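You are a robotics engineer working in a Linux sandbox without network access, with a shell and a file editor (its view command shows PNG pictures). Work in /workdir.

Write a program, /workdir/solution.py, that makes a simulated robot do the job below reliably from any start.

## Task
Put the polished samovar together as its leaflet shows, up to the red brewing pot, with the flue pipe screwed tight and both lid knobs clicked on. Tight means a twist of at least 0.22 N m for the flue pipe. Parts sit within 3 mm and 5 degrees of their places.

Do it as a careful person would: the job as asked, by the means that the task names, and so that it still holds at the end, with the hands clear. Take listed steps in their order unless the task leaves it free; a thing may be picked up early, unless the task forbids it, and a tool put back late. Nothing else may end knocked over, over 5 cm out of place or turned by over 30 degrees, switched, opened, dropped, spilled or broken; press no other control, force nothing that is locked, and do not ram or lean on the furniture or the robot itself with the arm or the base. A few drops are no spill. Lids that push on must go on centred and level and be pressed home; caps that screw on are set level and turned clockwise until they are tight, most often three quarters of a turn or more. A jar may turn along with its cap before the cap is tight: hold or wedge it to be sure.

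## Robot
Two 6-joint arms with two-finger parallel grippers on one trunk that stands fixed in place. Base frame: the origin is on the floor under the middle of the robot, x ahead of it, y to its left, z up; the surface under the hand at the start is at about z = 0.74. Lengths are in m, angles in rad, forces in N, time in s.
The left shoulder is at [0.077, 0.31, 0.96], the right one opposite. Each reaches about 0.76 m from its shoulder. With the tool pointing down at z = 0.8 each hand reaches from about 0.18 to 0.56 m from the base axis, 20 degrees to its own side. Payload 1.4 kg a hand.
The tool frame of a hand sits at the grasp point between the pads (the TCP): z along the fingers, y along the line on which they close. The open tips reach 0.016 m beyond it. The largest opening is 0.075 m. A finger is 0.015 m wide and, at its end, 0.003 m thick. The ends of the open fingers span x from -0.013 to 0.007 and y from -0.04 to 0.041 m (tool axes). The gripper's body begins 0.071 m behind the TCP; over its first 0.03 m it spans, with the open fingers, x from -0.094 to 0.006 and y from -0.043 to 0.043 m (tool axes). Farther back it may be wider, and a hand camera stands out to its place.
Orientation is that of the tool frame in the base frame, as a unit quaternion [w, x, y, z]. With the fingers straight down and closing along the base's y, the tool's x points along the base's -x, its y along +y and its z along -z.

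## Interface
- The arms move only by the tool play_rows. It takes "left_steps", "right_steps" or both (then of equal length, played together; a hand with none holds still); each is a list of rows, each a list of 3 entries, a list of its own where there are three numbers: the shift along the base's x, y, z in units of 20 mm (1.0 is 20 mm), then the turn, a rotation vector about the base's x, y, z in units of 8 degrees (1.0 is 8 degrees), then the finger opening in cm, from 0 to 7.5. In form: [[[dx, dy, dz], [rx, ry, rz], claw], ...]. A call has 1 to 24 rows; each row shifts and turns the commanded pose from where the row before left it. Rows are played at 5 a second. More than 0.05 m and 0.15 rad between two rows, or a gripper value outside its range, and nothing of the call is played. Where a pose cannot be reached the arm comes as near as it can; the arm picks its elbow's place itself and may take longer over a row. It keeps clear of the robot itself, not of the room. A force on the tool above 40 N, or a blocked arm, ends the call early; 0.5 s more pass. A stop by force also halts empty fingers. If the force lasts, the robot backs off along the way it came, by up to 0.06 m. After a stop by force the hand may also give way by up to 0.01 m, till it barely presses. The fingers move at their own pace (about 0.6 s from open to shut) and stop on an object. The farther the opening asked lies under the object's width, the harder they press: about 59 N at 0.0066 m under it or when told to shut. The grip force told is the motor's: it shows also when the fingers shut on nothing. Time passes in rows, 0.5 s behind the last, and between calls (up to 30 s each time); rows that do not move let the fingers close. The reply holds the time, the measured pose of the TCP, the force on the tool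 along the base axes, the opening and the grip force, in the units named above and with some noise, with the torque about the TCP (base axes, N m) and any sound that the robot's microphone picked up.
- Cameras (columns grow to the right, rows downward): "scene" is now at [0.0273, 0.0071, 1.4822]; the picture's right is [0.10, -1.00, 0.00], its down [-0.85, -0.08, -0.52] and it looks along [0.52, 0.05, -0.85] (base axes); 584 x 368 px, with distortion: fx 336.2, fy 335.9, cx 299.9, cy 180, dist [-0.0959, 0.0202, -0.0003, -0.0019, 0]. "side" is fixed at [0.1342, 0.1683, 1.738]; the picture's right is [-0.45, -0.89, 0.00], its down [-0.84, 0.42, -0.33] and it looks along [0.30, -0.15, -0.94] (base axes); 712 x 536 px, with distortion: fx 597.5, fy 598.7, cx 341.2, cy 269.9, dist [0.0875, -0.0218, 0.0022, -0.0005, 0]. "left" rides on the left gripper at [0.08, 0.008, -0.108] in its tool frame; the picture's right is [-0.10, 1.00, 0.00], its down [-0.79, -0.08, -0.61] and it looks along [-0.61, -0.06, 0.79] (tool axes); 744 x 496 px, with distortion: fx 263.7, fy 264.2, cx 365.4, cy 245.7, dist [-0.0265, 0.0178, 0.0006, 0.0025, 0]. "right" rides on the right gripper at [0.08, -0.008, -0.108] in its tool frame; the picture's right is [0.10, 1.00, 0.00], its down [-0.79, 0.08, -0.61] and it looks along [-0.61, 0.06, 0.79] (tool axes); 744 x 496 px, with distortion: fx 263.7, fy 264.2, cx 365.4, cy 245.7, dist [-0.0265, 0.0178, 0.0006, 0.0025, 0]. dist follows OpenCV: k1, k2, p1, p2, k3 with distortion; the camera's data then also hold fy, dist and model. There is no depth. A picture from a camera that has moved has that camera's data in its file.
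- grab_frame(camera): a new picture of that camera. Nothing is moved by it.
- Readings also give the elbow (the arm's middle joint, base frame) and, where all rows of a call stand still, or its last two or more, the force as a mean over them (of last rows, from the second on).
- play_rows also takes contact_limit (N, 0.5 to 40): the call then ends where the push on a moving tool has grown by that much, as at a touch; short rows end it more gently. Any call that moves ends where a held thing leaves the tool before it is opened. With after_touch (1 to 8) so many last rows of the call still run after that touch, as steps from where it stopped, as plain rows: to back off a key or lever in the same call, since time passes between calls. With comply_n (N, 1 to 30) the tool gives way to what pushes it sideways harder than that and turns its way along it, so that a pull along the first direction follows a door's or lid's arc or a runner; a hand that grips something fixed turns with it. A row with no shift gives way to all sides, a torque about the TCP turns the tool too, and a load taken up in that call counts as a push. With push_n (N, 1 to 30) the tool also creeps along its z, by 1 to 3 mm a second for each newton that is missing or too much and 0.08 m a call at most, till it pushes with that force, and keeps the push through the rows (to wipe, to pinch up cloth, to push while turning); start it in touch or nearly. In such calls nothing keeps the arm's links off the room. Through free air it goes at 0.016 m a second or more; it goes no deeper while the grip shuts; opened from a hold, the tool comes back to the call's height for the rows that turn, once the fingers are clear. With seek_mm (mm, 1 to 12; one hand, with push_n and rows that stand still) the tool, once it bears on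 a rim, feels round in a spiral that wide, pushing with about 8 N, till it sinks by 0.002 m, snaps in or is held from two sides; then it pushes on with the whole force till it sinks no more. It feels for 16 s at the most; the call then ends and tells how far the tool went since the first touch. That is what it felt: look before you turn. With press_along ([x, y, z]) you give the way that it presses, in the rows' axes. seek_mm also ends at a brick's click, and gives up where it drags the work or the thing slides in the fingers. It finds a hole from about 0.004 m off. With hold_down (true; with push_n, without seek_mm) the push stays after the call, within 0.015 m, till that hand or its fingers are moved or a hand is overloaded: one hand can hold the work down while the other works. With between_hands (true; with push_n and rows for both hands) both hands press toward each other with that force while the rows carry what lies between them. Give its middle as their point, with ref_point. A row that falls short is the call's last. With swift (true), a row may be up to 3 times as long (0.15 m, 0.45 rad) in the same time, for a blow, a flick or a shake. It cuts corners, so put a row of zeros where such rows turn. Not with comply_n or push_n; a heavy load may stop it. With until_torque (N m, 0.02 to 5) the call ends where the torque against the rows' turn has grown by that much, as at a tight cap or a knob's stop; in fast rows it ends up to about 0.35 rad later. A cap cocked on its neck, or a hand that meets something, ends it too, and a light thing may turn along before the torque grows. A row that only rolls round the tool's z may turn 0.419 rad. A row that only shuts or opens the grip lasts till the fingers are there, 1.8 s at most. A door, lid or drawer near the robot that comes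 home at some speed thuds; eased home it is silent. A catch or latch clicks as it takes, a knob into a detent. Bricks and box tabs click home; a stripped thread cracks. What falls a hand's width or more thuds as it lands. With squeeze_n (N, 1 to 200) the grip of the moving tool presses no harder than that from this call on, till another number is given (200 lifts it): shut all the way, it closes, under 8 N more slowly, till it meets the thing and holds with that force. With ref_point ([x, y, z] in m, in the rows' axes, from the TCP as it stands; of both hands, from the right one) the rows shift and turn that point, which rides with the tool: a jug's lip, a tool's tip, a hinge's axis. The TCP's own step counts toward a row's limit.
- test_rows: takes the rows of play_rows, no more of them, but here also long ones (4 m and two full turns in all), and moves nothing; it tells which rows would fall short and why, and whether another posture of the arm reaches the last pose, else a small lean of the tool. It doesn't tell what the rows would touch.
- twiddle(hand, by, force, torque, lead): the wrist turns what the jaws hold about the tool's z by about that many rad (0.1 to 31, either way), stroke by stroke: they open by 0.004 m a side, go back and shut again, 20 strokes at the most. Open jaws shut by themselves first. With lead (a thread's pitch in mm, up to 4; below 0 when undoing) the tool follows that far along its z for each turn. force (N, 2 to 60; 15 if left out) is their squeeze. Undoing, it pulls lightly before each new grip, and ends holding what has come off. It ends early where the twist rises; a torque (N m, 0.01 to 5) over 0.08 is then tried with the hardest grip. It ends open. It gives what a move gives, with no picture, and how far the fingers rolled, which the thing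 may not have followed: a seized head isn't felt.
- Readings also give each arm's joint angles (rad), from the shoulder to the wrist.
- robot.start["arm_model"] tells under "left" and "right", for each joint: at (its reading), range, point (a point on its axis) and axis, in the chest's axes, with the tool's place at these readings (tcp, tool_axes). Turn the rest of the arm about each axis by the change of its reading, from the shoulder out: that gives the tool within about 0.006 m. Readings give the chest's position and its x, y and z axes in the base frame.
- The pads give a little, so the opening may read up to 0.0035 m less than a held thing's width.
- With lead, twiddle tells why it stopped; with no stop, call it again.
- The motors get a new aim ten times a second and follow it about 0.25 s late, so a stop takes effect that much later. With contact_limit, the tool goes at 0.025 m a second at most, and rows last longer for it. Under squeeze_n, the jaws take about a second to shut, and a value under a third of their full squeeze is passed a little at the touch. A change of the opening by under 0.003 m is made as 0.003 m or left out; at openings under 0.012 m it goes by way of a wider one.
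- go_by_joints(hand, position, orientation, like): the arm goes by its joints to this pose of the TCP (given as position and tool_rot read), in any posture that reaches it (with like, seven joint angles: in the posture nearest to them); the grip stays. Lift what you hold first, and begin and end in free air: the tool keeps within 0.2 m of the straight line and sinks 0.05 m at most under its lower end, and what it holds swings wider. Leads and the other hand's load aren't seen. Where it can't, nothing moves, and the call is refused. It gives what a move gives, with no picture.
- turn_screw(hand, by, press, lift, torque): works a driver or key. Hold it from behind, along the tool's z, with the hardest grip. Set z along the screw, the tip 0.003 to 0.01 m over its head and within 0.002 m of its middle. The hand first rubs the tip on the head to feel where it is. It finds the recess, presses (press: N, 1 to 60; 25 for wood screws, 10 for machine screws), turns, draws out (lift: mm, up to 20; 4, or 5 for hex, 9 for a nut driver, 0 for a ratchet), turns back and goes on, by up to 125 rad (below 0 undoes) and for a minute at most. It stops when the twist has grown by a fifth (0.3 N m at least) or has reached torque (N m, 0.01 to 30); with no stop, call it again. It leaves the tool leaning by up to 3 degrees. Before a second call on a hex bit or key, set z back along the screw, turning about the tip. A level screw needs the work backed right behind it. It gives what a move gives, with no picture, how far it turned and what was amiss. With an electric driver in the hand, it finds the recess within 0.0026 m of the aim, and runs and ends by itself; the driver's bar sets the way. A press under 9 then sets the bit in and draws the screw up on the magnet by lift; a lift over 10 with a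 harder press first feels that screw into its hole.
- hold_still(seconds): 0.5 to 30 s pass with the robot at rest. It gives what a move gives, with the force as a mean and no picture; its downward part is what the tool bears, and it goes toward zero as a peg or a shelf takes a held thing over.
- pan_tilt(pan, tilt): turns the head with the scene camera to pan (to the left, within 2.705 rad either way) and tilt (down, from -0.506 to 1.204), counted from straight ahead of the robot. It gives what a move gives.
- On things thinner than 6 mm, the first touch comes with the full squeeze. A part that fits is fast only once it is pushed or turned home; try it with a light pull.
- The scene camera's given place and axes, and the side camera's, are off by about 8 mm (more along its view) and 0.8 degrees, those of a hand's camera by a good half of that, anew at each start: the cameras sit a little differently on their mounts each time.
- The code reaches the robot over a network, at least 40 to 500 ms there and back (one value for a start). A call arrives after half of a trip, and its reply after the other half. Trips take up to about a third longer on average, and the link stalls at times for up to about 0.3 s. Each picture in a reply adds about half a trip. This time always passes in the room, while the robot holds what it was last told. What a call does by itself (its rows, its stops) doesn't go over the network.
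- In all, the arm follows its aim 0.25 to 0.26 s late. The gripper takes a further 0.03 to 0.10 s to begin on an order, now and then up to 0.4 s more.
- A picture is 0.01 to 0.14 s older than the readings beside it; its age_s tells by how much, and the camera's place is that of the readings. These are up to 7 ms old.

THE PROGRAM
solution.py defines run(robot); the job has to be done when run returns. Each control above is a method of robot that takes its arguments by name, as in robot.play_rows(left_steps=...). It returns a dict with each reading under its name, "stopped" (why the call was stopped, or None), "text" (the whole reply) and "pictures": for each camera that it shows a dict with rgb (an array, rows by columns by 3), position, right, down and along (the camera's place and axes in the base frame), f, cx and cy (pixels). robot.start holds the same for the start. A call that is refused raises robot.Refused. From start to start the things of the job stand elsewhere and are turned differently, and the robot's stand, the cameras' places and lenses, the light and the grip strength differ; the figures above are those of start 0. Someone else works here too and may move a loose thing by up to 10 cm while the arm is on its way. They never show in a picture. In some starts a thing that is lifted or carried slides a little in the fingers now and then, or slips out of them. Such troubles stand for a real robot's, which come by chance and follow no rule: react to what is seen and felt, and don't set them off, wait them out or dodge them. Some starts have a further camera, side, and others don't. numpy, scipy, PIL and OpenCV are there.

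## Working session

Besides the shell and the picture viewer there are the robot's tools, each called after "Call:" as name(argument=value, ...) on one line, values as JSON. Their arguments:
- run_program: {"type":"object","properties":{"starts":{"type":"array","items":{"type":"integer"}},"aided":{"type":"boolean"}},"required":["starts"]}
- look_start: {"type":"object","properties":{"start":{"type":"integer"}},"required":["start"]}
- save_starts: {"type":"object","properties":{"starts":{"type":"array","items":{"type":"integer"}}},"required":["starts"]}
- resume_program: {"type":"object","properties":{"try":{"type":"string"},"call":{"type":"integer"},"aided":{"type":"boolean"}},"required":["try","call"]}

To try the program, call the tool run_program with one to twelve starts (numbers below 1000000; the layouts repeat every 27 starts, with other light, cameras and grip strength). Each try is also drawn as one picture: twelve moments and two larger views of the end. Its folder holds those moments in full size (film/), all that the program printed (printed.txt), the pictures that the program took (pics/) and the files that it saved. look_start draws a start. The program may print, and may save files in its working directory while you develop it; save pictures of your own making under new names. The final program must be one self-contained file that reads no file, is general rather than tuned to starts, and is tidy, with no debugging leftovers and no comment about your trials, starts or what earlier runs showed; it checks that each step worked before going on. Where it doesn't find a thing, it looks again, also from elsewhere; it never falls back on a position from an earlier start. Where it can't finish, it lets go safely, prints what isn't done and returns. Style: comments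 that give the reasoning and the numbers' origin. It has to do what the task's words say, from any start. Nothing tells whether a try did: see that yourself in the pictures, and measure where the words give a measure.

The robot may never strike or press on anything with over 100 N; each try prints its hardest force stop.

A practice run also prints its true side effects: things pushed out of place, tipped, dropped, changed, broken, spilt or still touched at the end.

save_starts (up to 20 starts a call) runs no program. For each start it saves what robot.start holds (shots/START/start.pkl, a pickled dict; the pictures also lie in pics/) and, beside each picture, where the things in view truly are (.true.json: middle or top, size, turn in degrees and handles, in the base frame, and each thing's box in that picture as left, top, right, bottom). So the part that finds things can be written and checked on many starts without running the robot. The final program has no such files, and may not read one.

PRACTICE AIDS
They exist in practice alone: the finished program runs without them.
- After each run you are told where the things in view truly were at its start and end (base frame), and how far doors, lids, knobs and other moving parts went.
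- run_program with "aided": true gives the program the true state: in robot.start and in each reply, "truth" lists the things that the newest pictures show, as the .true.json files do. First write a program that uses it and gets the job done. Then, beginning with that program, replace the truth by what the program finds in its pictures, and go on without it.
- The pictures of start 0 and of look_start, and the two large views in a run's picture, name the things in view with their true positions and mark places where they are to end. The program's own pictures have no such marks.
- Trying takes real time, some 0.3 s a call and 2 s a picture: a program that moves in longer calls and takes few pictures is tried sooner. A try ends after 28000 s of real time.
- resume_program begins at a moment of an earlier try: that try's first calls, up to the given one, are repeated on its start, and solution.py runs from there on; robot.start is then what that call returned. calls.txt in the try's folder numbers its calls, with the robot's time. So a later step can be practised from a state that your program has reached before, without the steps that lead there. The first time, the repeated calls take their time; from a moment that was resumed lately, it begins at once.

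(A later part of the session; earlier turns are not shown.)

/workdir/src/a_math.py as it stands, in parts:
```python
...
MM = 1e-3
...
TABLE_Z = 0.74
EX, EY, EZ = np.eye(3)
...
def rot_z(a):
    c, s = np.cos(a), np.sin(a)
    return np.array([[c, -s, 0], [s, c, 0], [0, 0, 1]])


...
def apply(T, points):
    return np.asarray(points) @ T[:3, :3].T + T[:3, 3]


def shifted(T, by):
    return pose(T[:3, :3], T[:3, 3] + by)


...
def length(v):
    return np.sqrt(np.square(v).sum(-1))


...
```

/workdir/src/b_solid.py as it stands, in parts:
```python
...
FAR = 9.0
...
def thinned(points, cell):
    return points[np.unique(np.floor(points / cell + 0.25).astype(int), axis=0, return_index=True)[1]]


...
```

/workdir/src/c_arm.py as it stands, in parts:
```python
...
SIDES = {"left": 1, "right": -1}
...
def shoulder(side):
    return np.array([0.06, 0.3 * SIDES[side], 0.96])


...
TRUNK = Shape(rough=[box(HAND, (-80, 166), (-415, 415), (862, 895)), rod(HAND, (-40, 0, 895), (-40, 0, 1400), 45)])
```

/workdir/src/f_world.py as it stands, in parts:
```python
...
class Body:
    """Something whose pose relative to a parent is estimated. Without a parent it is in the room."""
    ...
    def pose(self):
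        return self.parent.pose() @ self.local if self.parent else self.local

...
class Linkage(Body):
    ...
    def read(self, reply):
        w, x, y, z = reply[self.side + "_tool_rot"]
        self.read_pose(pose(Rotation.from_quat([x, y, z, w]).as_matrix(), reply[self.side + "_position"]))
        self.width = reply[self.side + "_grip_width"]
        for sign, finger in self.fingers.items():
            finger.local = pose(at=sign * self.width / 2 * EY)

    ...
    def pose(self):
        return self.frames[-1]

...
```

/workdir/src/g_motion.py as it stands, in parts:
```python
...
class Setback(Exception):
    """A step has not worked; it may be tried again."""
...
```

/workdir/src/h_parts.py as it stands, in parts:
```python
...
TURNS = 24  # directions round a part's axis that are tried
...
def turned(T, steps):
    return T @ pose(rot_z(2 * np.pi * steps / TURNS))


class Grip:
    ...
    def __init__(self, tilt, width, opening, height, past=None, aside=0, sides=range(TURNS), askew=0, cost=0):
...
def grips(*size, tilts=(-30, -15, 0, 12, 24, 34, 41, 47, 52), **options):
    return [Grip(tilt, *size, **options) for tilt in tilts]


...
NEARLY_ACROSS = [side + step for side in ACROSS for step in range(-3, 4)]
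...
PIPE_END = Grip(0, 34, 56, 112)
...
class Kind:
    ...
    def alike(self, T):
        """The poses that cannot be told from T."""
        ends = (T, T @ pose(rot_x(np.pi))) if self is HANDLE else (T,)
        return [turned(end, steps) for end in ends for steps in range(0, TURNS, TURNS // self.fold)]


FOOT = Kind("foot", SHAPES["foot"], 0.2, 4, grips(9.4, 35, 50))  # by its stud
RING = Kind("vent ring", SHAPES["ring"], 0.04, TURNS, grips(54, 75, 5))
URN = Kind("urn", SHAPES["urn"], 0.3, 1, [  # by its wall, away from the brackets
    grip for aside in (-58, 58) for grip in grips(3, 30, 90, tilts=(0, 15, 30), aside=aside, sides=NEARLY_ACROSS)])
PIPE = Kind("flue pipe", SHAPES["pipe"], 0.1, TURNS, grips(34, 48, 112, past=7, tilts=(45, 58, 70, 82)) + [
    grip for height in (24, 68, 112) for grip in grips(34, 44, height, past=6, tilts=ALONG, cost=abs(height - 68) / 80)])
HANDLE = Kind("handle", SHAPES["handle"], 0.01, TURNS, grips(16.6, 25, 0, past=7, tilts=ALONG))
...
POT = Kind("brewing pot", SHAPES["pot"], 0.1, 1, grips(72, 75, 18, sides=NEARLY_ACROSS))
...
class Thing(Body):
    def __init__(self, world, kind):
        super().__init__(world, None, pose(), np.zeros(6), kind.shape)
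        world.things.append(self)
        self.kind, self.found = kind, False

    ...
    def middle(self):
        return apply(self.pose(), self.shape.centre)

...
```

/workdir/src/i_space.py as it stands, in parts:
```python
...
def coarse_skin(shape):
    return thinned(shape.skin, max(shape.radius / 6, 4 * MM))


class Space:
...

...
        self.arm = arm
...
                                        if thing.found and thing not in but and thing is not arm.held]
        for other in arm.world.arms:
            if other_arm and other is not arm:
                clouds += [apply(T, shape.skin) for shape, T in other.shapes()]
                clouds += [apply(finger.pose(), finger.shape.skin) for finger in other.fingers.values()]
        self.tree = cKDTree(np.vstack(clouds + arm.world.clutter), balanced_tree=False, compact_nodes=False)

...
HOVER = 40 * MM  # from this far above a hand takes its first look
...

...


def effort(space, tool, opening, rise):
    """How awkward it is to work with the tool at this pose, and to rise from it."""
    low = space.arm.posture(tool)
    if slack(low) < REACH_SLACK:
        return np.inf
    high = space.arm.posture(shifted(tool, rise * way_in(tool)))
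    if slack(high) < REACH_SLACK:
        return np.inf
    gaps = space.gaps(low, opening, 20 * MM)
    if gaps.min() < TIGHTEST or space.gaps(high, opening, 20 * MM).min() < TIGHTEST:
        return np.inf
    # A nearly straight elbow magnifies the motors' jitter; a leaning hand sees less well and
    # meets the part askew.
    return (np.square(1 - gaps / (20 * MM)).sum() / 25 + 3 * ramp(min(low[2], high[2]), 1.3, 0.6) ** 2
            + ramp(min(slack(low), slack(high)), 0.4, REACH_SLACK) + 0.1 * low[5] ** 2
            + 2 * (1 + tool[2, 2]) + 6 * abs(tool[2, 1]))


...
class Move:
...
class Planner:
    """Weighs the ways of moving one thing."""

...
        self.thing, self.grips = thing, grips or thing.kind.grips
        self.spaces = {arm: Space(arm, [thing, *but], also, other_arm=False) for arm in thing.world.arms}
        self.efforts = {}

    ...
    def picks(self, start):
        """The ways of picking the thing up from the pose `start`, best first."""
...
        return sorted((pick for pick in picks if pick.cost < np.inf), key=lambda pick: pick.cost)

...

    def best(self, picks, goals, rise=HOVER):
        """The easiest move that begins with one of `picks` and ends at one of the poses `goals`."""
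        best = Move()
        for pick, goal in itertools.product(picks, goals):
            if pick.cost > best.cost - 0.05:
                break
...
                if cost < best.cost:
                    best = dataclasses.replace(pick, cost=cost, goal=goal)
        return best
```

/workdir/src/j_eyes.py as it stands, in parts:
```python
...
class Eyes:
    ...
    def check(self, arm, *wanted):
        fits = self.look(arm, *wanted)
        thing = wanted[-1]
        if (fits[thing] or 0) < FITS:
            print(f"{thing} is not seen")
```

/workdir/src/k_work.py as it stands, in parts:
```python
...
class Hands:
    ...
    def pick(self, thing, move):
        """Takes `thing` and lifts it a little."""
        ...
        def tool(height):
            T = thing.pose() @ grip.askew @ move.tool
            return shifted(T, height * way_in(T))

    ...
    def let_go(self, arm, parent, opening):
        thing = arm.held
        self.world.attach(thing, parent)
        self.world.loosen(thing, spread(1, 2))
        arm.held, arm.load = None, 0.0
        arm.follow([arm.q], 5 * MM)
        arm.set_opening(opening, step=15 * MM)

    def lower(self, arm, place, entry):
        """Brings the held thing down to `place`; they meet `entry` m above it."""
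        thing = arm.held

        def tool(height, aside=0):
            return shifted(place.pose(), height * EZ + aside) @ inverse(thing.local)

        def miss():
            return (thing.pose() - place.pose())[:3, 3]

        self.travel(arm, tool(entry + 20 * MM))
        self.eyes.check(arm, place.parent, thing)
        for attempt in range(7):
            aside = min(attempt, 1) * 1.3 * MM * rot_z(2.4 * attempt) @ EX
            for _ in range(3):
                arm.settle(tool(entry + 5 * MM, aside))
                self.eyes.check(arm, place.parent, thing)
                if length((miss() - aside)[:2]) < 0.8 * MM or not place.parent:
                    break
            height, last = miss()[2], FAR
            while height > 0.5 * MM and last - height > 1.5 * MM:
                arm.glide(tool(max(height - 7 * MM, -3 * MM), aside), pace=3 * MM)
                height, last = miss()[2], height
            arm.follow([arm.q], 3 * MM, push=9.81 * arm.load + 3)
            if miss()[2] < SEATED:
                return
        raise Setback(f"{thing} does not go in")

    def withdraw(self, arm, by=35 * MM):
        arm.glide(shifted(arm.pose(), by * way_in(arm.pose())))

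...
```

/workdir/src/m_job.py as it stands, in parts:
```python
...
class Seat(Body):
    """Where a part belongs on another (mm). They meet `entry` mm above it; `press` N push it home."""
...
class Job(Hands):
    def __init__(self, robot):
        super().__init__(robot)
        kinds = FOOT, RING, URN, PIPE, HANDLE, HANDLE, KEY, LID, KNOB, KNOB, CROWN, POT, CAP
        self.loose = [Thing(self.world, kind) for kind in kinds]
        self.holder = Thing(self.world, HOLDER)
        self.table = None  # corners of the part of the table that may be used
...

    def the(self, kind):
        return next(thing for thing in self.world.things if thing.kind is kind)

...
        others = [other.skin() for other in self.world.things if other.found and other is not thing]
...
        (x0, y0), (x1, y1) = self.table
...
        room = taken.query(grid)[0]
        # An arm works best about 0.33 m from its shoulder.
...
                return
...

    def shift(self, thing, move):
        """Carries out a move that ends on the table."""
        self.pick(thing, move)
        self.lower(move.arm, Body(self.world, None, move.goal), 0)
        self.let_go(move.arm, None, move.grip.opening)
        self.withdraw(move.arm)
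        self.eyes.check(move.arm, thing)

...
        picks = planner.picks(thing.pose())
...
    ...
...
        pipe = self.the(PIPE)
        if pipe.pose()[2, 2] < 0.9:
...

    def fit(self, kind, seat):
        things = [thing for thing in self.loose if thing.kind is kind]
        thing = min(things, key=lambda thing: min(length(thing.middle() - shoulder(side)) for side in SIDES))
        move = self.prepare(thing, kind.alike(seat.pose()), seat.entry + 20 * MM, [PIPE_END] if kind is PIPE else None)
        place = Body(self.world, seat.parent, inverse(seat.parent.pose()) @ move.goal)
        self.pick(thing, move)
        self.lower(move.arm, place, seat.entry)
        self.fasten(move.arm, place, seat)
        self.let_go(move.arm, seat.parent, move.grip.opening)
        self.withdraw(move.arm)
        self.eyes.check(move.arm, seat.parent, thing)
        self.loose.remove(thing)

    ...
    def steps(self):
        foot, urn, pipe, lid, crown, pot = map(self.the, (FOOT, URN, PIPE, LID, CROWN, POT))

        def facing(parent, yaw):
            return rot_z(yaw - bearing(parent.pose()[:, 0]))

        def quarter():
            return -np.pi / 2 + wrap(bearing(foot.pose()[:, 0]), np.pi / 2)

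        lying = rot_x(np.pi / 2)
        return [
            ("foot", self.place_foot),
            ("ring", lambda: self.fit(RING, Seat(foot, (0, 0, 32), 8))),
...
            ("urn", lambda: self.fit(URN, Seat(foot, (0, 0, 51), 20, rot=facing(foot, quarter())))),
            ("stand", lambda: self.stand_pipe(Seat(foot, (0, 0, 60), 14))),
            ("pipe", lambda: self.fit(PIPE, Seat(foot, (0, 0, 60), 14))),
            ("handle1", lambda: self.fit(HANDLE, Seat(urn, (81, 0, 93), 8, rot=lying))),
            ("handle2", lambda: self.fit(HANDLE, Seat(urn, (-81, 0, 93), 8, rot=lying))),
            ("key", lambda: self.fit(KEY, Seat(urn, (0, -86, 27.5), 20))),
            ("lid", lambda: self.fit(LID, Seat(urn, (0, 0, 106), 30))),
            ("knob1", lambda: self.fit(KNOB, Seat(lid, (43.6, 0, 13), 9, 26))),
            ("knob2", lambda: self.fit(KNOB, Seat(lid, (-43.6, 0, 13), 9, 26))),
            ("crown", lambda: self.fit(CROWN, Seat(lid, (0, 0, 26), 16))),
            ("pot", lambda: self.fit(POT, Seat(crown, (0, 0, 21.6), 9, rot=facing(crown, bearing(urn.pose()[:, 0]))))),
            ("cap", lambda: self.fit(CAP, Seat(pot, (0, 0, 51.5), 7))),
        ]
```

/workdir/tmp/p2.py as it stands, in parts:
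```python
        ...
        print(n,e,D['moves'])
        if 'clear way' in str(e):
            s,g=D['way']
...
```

```bash
cd /workdir; export OMP_NUM_THREADS=1 OPENBLAS_NUM_THREADS=1; python - <<'E'
s=open('src/h_parts.py').read()
s=s.replace("ALONG = [90 + sign * tilt for sign in (-1, 1) for tilt in (6, 18, 30, 40, 47)]","ALONG = [square + tilt for square in (-90, 90) for tilt in (-35, -18, 0, 15, 28, 38, 43, 47)]")
s=s.replace("for height in (24, 68, 112) for grip in grips(34, 48, height, past=7, tilts=ALONG,","for height in (24, 68, 112) for grip in grips(34, 44, height, past=6, tilts=ALONG,")
open('src/h_parts.py','w').write(s)
s=open('src/i_space.py').read()
s=s.replace("def __init__(self, arm, but=(), other_arm=True):","def __init__(self, arm, but=(), also=(), other_arm=True):").replace("clouds = [TRUNK.skin] + [thing.skin() for thing in arm.world.things\n                                 if","clouds = [TRUNK.skin, *also] + [thing.skin() for thing in arm.world.things\n                                        if")
s=s.replace("def __init__(self, thing, grips=None, but=()):","def __init__(self, thing, grips=None, but=(), also=()):").replace("[thing, *but], other_arm","[thing, *but], also, other_arm")
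s=s.replace('''    def best(self, picks,''','''    def pick_cost(self, start):
        return min((pick.cost for pick in self.picks(start)), default=np.inf)

    def best(self, picks,''')
s=s.replace('''        picks = [Move(grip.cost + self.effort(arm, start @ grip.askew @ tool, grip.opening, HOVER), arm, grip, tool)
                 for arm in self.spaces for grip in self.grips for tool in grip.tools]
''','''        picks = [Move(grip.cost + self.effort(arm, T, grip.opening, HOVER), arm, grip, tool)
                 for grip in self.grips for tool, T in zip(grip.tools, start @ grip.askew @ grip.tools)
                 if workable(T) for arm in self.spaces]
''')
s=s.replace('''    if tool[2, 2] > 0 or abs(tool[2, 1]) > 0.55:
        return np.inf
''','').replace('''def effort(space''','''def workable(tool):
    """The fingers point downward, and close along a line that is not too steep."""
    return tool[2, 2] < 0 and abs(tool[2, 1]) < 0.55


def effort(space''')
s=s.replace('''            cost = pick.cost + self.effort(pick.arm, goal @ pick.tool, pick.grip.opening, rise)
            if cost < best.cost:
                best = dataclasses.replace(pick, cost=cost, goal=goal)
''','''            if workable(T := goal @ pick.tool):
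                cost = pick.cost + self.effort(pick.arm, T, pick.grip.opening, rise)
                if cost < best.cost:
                    best = dataclasses.replace(pick, cost=cost, goal=goal)
''')
open('src/i_space.py','w').write(s)
s=open('src/m_job.py').read()
a=s.index('    def free_spots');b=s.index('    def fit(')
s=s[:a]+'''    def free_places(self, thing, T):
        """Poses on the table in which `thing` has room and the same side up as in T.
        Gives one list for each of some spots, the handiest spot first."""
        others = [other.skin() for other in self.world.things if other.found and other is not thing]
        taken = cKDTree(thinned(np.vstack(others + self.world.clutter + self.ghost)[:, :2], 5 * MM))
        skin = apply(T, coarse_skin(thing.shape))
        T = shifted(T, -np.r_[apply(T, thing.shape.centre)[:2], apply(T, thing.shape.skin)[:, 2].min()])
        radius = length((skin - skin.mean(0))[:, :2]).max()
        (x0, y0), (x1, y1) = self.table
        grid = np.mgrid[max(x0 + 0.7 * radius, 0.26):x1:0.01, y0 + 0.7 * radius:y1 - radius:0.01].reshape(2, -1).T
        room = taken.query(grid)[0]
        # An arm works best about 0.33 m from its shoulder.
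        reach = np.min([length(grid - shoulder(side)[:2]) for side in SIDES], 0)
        merit = np.where(room > 25 * MM, np.minimum(room, radius + 0.06) - 2 * np.square(reach - 0.33), -FAR)
        for _ in range(16):
            if merit.max() == -FAR:
                return
            spot = np.r_[grid[merit.argmax()], TABLE_Z]
            merit[length(grid - spot[:2]) < 0.05] = -FAR
            poses = [turned(pose(at=spot), steps) @ T for steps in range(0, TURNS, 2)]
            yield [each for each in poses if taken.query(apply(each, coarse_skin(thing.shape))[:, :2])[0].min() > 14 * MM]

    def shift(self, thing, move):
        """Carries out a move that ends on the table."""
        self.pick(thing, move)
        self.lower(move.arm, Body(self.world, None, move.goal), 0)
        self.let_go(move.arm, None, move.grip.opening)
        self.withdraw(move.arm)
        self.eyes.check(move.arm, thing)

    def stopover(self, planner, onward):
        """The best move to a free place, counting the cost `onward(pose)` of going on from there."""
        thing, best, spots = planner.thing, Move(), 0
        picks = planner.picks(thing.pose())
        for poses in self.free_places(thing, thing.pose()) if picks else ():
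            for T in poses:
                move = planner.best(picks, [T] if T[2, 2] > 0.9 else thing.kind.alike(T))
                if move.cost < best.cost and (cost := move.cost + onward(move.goal)) < best.cost:
                    best = dataclasses.replace(move, cost=cost)
            spots += bool(best)
            if best.cost < picks[0].cost + 3 * spots:
                break
        return best

    def make_way(self, thing, depth):
        """Sets aside a part that keeps the hands from `thing`."""
        near = sorted((other for other in self.loose if other is not thing),
                      key=lambda other: length(other.middle() - thing.middle()))[:5]
        for group in (group for count in (1, 2) for group in itertools.combinations(near, count)):
            if depth < 2 and Planner(thing, but=group).picks(thing.pose()):
                return self.set_aside(group[0], depth + 1)
        raise Setback(f"no hand can get at {thing}")

    def set_aside(self, thing, depth=0):
        for _ in range(2):
            if not Planner(thing).picks(thing.pose()):
                self.make_way(thing, depth)
        if not (move := self.stopover(Planner(thing), Planner(thing, also=self.ghost).pick_cost)):
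            raise Setback(f"there is no room to set {thing} aside")
        self.shift(thing, move)

    def prepare(self, thing, goals, rise=HOVER, grips=None):
        """A move that takes `thing` to one of `goals`. If there is none, makes one possible: by
        setting the thing down elsewhere to grip it anew, or by clearing away what is in the way."""
        for _ in range(4):
            planner = Planner(thing, grips)
            if not (picks := planner.picks(thing.pose())):
                self.make_way(thing, 0)
            elif move := planner.best(picks, goals, rise):
                return move
            elif move := self.stopover(planner, lambda T: planner.best(planner.picks(T), goals, rise).cost):
                self.shift(thing, move)
            else:
                break
        raise Setback(f"no hand can take {thing} to its place")

    def choose_site(self):
        """The urn's pose over the table: with its tap to the robot, in reach of both arms, and where
        the fewest parts have to make way."""
        def cost(site):
            outline = cKDTree(apply(site, coarse_skin(URN.shape))[:, :2])
            near = [thing for thing in self.loose if thing.kind not in (FOOT, RING, URN)
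                    and outline.query(thing.middle()[:2])[0] < 40 * MM]
            return len({*near, *self.lying_on(site)}) + np.square((site[:2, 3] - [0.34, 0.03]) / [0.06, 0.07]).sum()

        # The foot's pads lie 46 mm from its middle. To screw the pipe, a hand has to point straight
        # down at z = 0.93, which it can up to 0.42 m from its shoulder.
        front = max(0.32, self.table[0, 0] + 50 * MM)
        side = min(SIDES, key=lambda side: length(self.the(PIPE).middle() + 0.1 * EY - shoulder(side)))
        sites = [pose(rot_z(-np.pi / 2), (x, y, TABLE_Z)) for x in np.arange(front, front + 0.06, 0.01)
                 for y in np.arange(-0.2, 0.2, 0.01) if length([x, y] - shoulder(side)[:2]) < 0.4]
        return min(sites, key=cost)

    def lying_on(self, site):
        return [thing for thing in self.loose if thing.kind is not FOOT
                and length(apply(thing.pose(), coarse_skin(thing.shape))[:, :2] - site[:2, 3]).min() < 74 * MM]

    def place_foot(self):
        if self.table is None:
            # The table is square to the robot, so it reaches at least as far as the things on it.
            soles = np.vstack([thing.skin() for thing in self.world.things if thing.found])
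            soles = soles[soles[:, 2] < TABLE_Z + 18 * MM, :2]
            self.table = np.array([soles.min(0), soles.max(0)])
        site, foot = self.choose_site(), self.the(FOOT)
        self.ghost = [apply(site, kind.shape.skin + height * MM * EZ) for kind, height in ((URN, 51), (POT, 205))]
        for thing in self.lying_on(site):
            self.set_aside(thing)
        self.shift(foot, self.prepare(foot, FOOT.alike(site)))
        self.loose.remove(foot)

    def clear_round_site(self):
        """Sets aside the parts that the hands could hardly get at once the urn stands."""
        for thing in self.loose:
            if thing.kind is not URN and length(thing.middle() - self.the(FOOT).middle()) < 0.2:
                now, later = (Planner(thing, but=self.loose, also=also).pick_cost(thing.pose()) for also in ((), self.ghost))
                if later > now + 2:
                    self.set_aside(thing)

    def stand_pipe(self, seat):
        """Stands the pipe on its threaded end, where a hand can take it from above to its seat."""
        pipe = self.the(PIPE)
        if pipe.pose()[2, 2] < 0.9:
            planner, goals = Planner(pipe, [PIPE_END]), PIPE.alike(seat.pose())
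            good = (poses for poses in self.free_places(pipe, pose())
                    if poses and planner.best(planner.picks(poses[0]), goals, seat.entry + 20 * MM))
            self.shift(pipe, self.prepare(pipe, sum(itertools.islice(good, 3), [])))

'''+s[b:]
s=s.replace("self.reserved = np.zeros((0, 2))  # the plan view of the samovar that is to be","self.ghost = []  # clouds of points where the samovar is going to stand")
s=s.replace('''            ("urn",''','''            ("clear", self.clear_round_site),
            ("urn",''').replace('("stand", self.stand_pipe)','("stand", lambda: self.stand_pipe(Seat(foot, (0, 0, 60), 14)))').replace("seat.entry + 30 * MM","seat.entry + 20 * MM")
s=s.replace("HAND_ROOM = 62 * MM  # half a hand's width, and a little more\n\n\n","")
open('src/m_job.py','w').write(s)
s=open('src/k_work.py').read().replace("entry + 30 * MM","entry + 20 * MM");open('src/k_work.py','w').write(s)
s=open('exp/e3.py').read().replace('reserved','ghost');open('exp/e3.py','w').write(s)
s=open('tmp/p2.py').read().replace(",'spots',[s[:2]*1e3 for s in h.free_spots(t)]","").replace("if 'way' in str(e)","if 'clear way' in str(e)");open('tmp/p2.py','w').write(s)
E
python tools/mk.py exp/dev.py exp/e3.py; (python tmp/p1.py "range(14)" > tmp/o1 2>&1 & python tmp/p1.py "range(14,27)" > tmp/o2 2>&1; wait); cat tmp/o1 tmp/o2
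```

```text
0 ok 727s cpu 10 crown:l0 foot:l0 ring:l1 urn:l0 pipe:l4 pipe:l2 pipe:l1 handle:r4 handle:r7 key:r3 lid:r1 knob:l1 knob:l1 crown:l0 pot:r0 cap:r1
1 ok 757s cpu 12 pipe:l2 foot:r0 ring:l1 urn:l0 pipe:r7 pipe:l2 pipe:l1 handle:r4 handle:r9 key:r3 lid:r1 knob:r1 knob:l1 crown:r1 pot:r1 cap:r1
2 FAIL no hand can take the handle to its place 339s cpu 7 crown:r0 foot:l0 ring:l1 urn:l0 pipe:l3 pipe:l2 pipe:l1 handle:r4
3 FAIL no hand can get at the handle 327s cpu 6 key:r0 foot:l0 ring:l1 urn:l0 pipe:l4 pipe:l2 pipe:l1 handle:l9
4 FAIL the right arm finds no clear way 581s cpu 9 ring:r1 foot:r0 ring:r1 pipe:r1 urn:l1 pipe:r2 pipe:l1 handle:r4 handle:r7 key:l6 lid:r1 knob:r1 knob:r2 crown:r1
5 FAIL no hand can get at the handle 334s cpu 7 pipe:l1 foot:l0 ring:l1 urn:l1 pipe:l2 pipe:l1 handle:r4 handle:r11
6 ok 738s cpu 9 lid:l0 knob:l2 crown:l0 foot:l0 ring:l1 urn:l2 pipe:l1 pipe:l1 handle:r5 handle:l6 key:r5 lid:l1 knob:l2 knob:l1 crown:l1 pot:r1 cap:r3
7 FAIL no hand can get at the lid knob 554s cpu 8 knob:r2 crown:l0 foot:l0 ring:l3 key:l0 urn:l0 pipe:l7 pipe:l1 handle:r4 handle:l7 key:l4 lid:r1 knob:r2
8 FAIL the left arm finds no clear way 148s cpu 3 foot:l0 ring:l1 urn:l0 pipe:l2 pipe:l1
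9 ok 753s cpu 11 ring:l1 foot:l0 ring:l1 urn:l1 pipe:l5 pipe:l2 pipe:l1 handle:r5 handle:r8 key:r5 key:l3 lid:r1 knob:r1 knob:l1 crown:r2 pot:r1 cap:r1
10 ok 784s cpu 9 knob:l2 crown:l0 foot:l1 ring:l1 urn:l1 pipe:l5 pipe:l1 key:l4 handle:r5 handle:r8 key:l3 lid:r1 knob:l2 knob:l1 crown:l0 pot:l1 cap:l1
11 FAIL no hand can take the handle to its place 351s cpu 7 knob:l2 cap:l0 foot:l0 ring:l1 urn:l2 pipe:l4 pipe:l2 pipe:l1 handle:r4
12 FAIL no hand can take the handle to its place 295s cpu 5 crown:r0 foot:l0 ring:l1 urn:l1 pipe:l4 pipe:l1 handle:r4
13 ok 771s cpu 10 knob:l2 foot:l0 ring:l1 urn:l0 pipe:l4 pipe:l2 pipe:l1 handle:r4 handle:r6 key:r6 key:l3 lid:r1 knob:l1 knob:l2 crown:r0 pot:r1 pot:r0 cap:r1
14 FAIL the left arm finds no clear way 683s cpu 11 knob:l2 foot:l0 ring:l1 urn:l0 pipe:l4 pipe:l1 handle:r4 handle:l7 key:r5 key:r3 lid:l1 knob:l2 knob:l2 crown:r2 pot:l1 cap:l1
15 ok 717s cpu 8 lid:r1 foot:l0 ring:l1 urn:l2 pipe:l3 pipe:l1 handle:r5 handle:l6 key:l3 lid:r1 knob:l1 knob:l2 crown:r1 pot:l1 cap:r1
16 FAIL the left arm finds no clear way 299s cpu 6 foot:l0 ring:l1 crown:l0 urn:l1 pipe:l3 pipe:l1 handle:r4 handle:l6
17 FAIL no hand can take the handle to its place 382s cpu 8 lid:l0 crown:l0 foot:l0 ring:l1 urn:l0 pipe:l5 pipe:l2 pipe:l1 handle:r4
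18 FAIL the left arm finds no clear way 427s cpu 9 pipe:l1 foot:l0 ring:l1 urn:l1 pipe:l3 pipe:l1 handle:r4 handle:l7 key:l4 key:l3 lid:l1
19 FAIL no hand can get at the handle 346s cpu 6 ring:l1 knob:l2 foot:l0 ring:l1 urn:l0 pipe:l3 pipe:l1 handle:r4 handle:r10
20 ok 685s cpu 7 crown:r0 foot:l0 ring:l1 urn:l0 pipe:l1 pipe:l1 handle:r6 handle:l7 key:l3 lid:r1 knob:l1 knob:l2 crown:l0 pot:r4 cap:r1
21 FAIL no hand can take the handle to its place 336s cpu 5 ring:l2 knob:r2 foot:l1 ring:l1 urn:l0 pipe:l5 pipe:l1 handle:r4
22 FAIL the left arm finds no clear way 593s cpu 9 knob:r2 cap:r0 foot:l0 ring:l1 urn:l0 pipe:l4 pipe:l1 handle:r4 handle:r7 key:r3 lid:r1 knob:l1 knob:r2 pot:l2
23 FAIL the left arm finds no clear way 545s cpu 8 crown:r0 foot:l0 ring:l1 urn:l0 pipe:l4 pipe:l2 pipe:l1 handle:r4 handle:l9 key:r5 key:l3 lid:r1 knob:l2
24 FAIL the left arm finds no clear way 565s cpu 7 lid:l0 foot:l0 ring:l2 urn:l0 pipe:l2 pipe:l1 handle:r4 handle:r6 key:r3 lid:l1 knob:r1 knob:l2 crown:l2
25 FAIL no hand can take the handle to its place 319s cpu 7 crown:r1 foot:l0 ring:l1 urn:l0 pipe:l2 pipe:l1 handle:r5
26 FAIL the left arm finds no clear way 586s cpu 11 ring:r1 cap:l0 foot:r0 ring:r1 urn:l2 pipe:l5 pipe:r2 pipe:r1 handle:r4 handle:r6 key:r10 key:r3 lid:r1 knob:l2
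```

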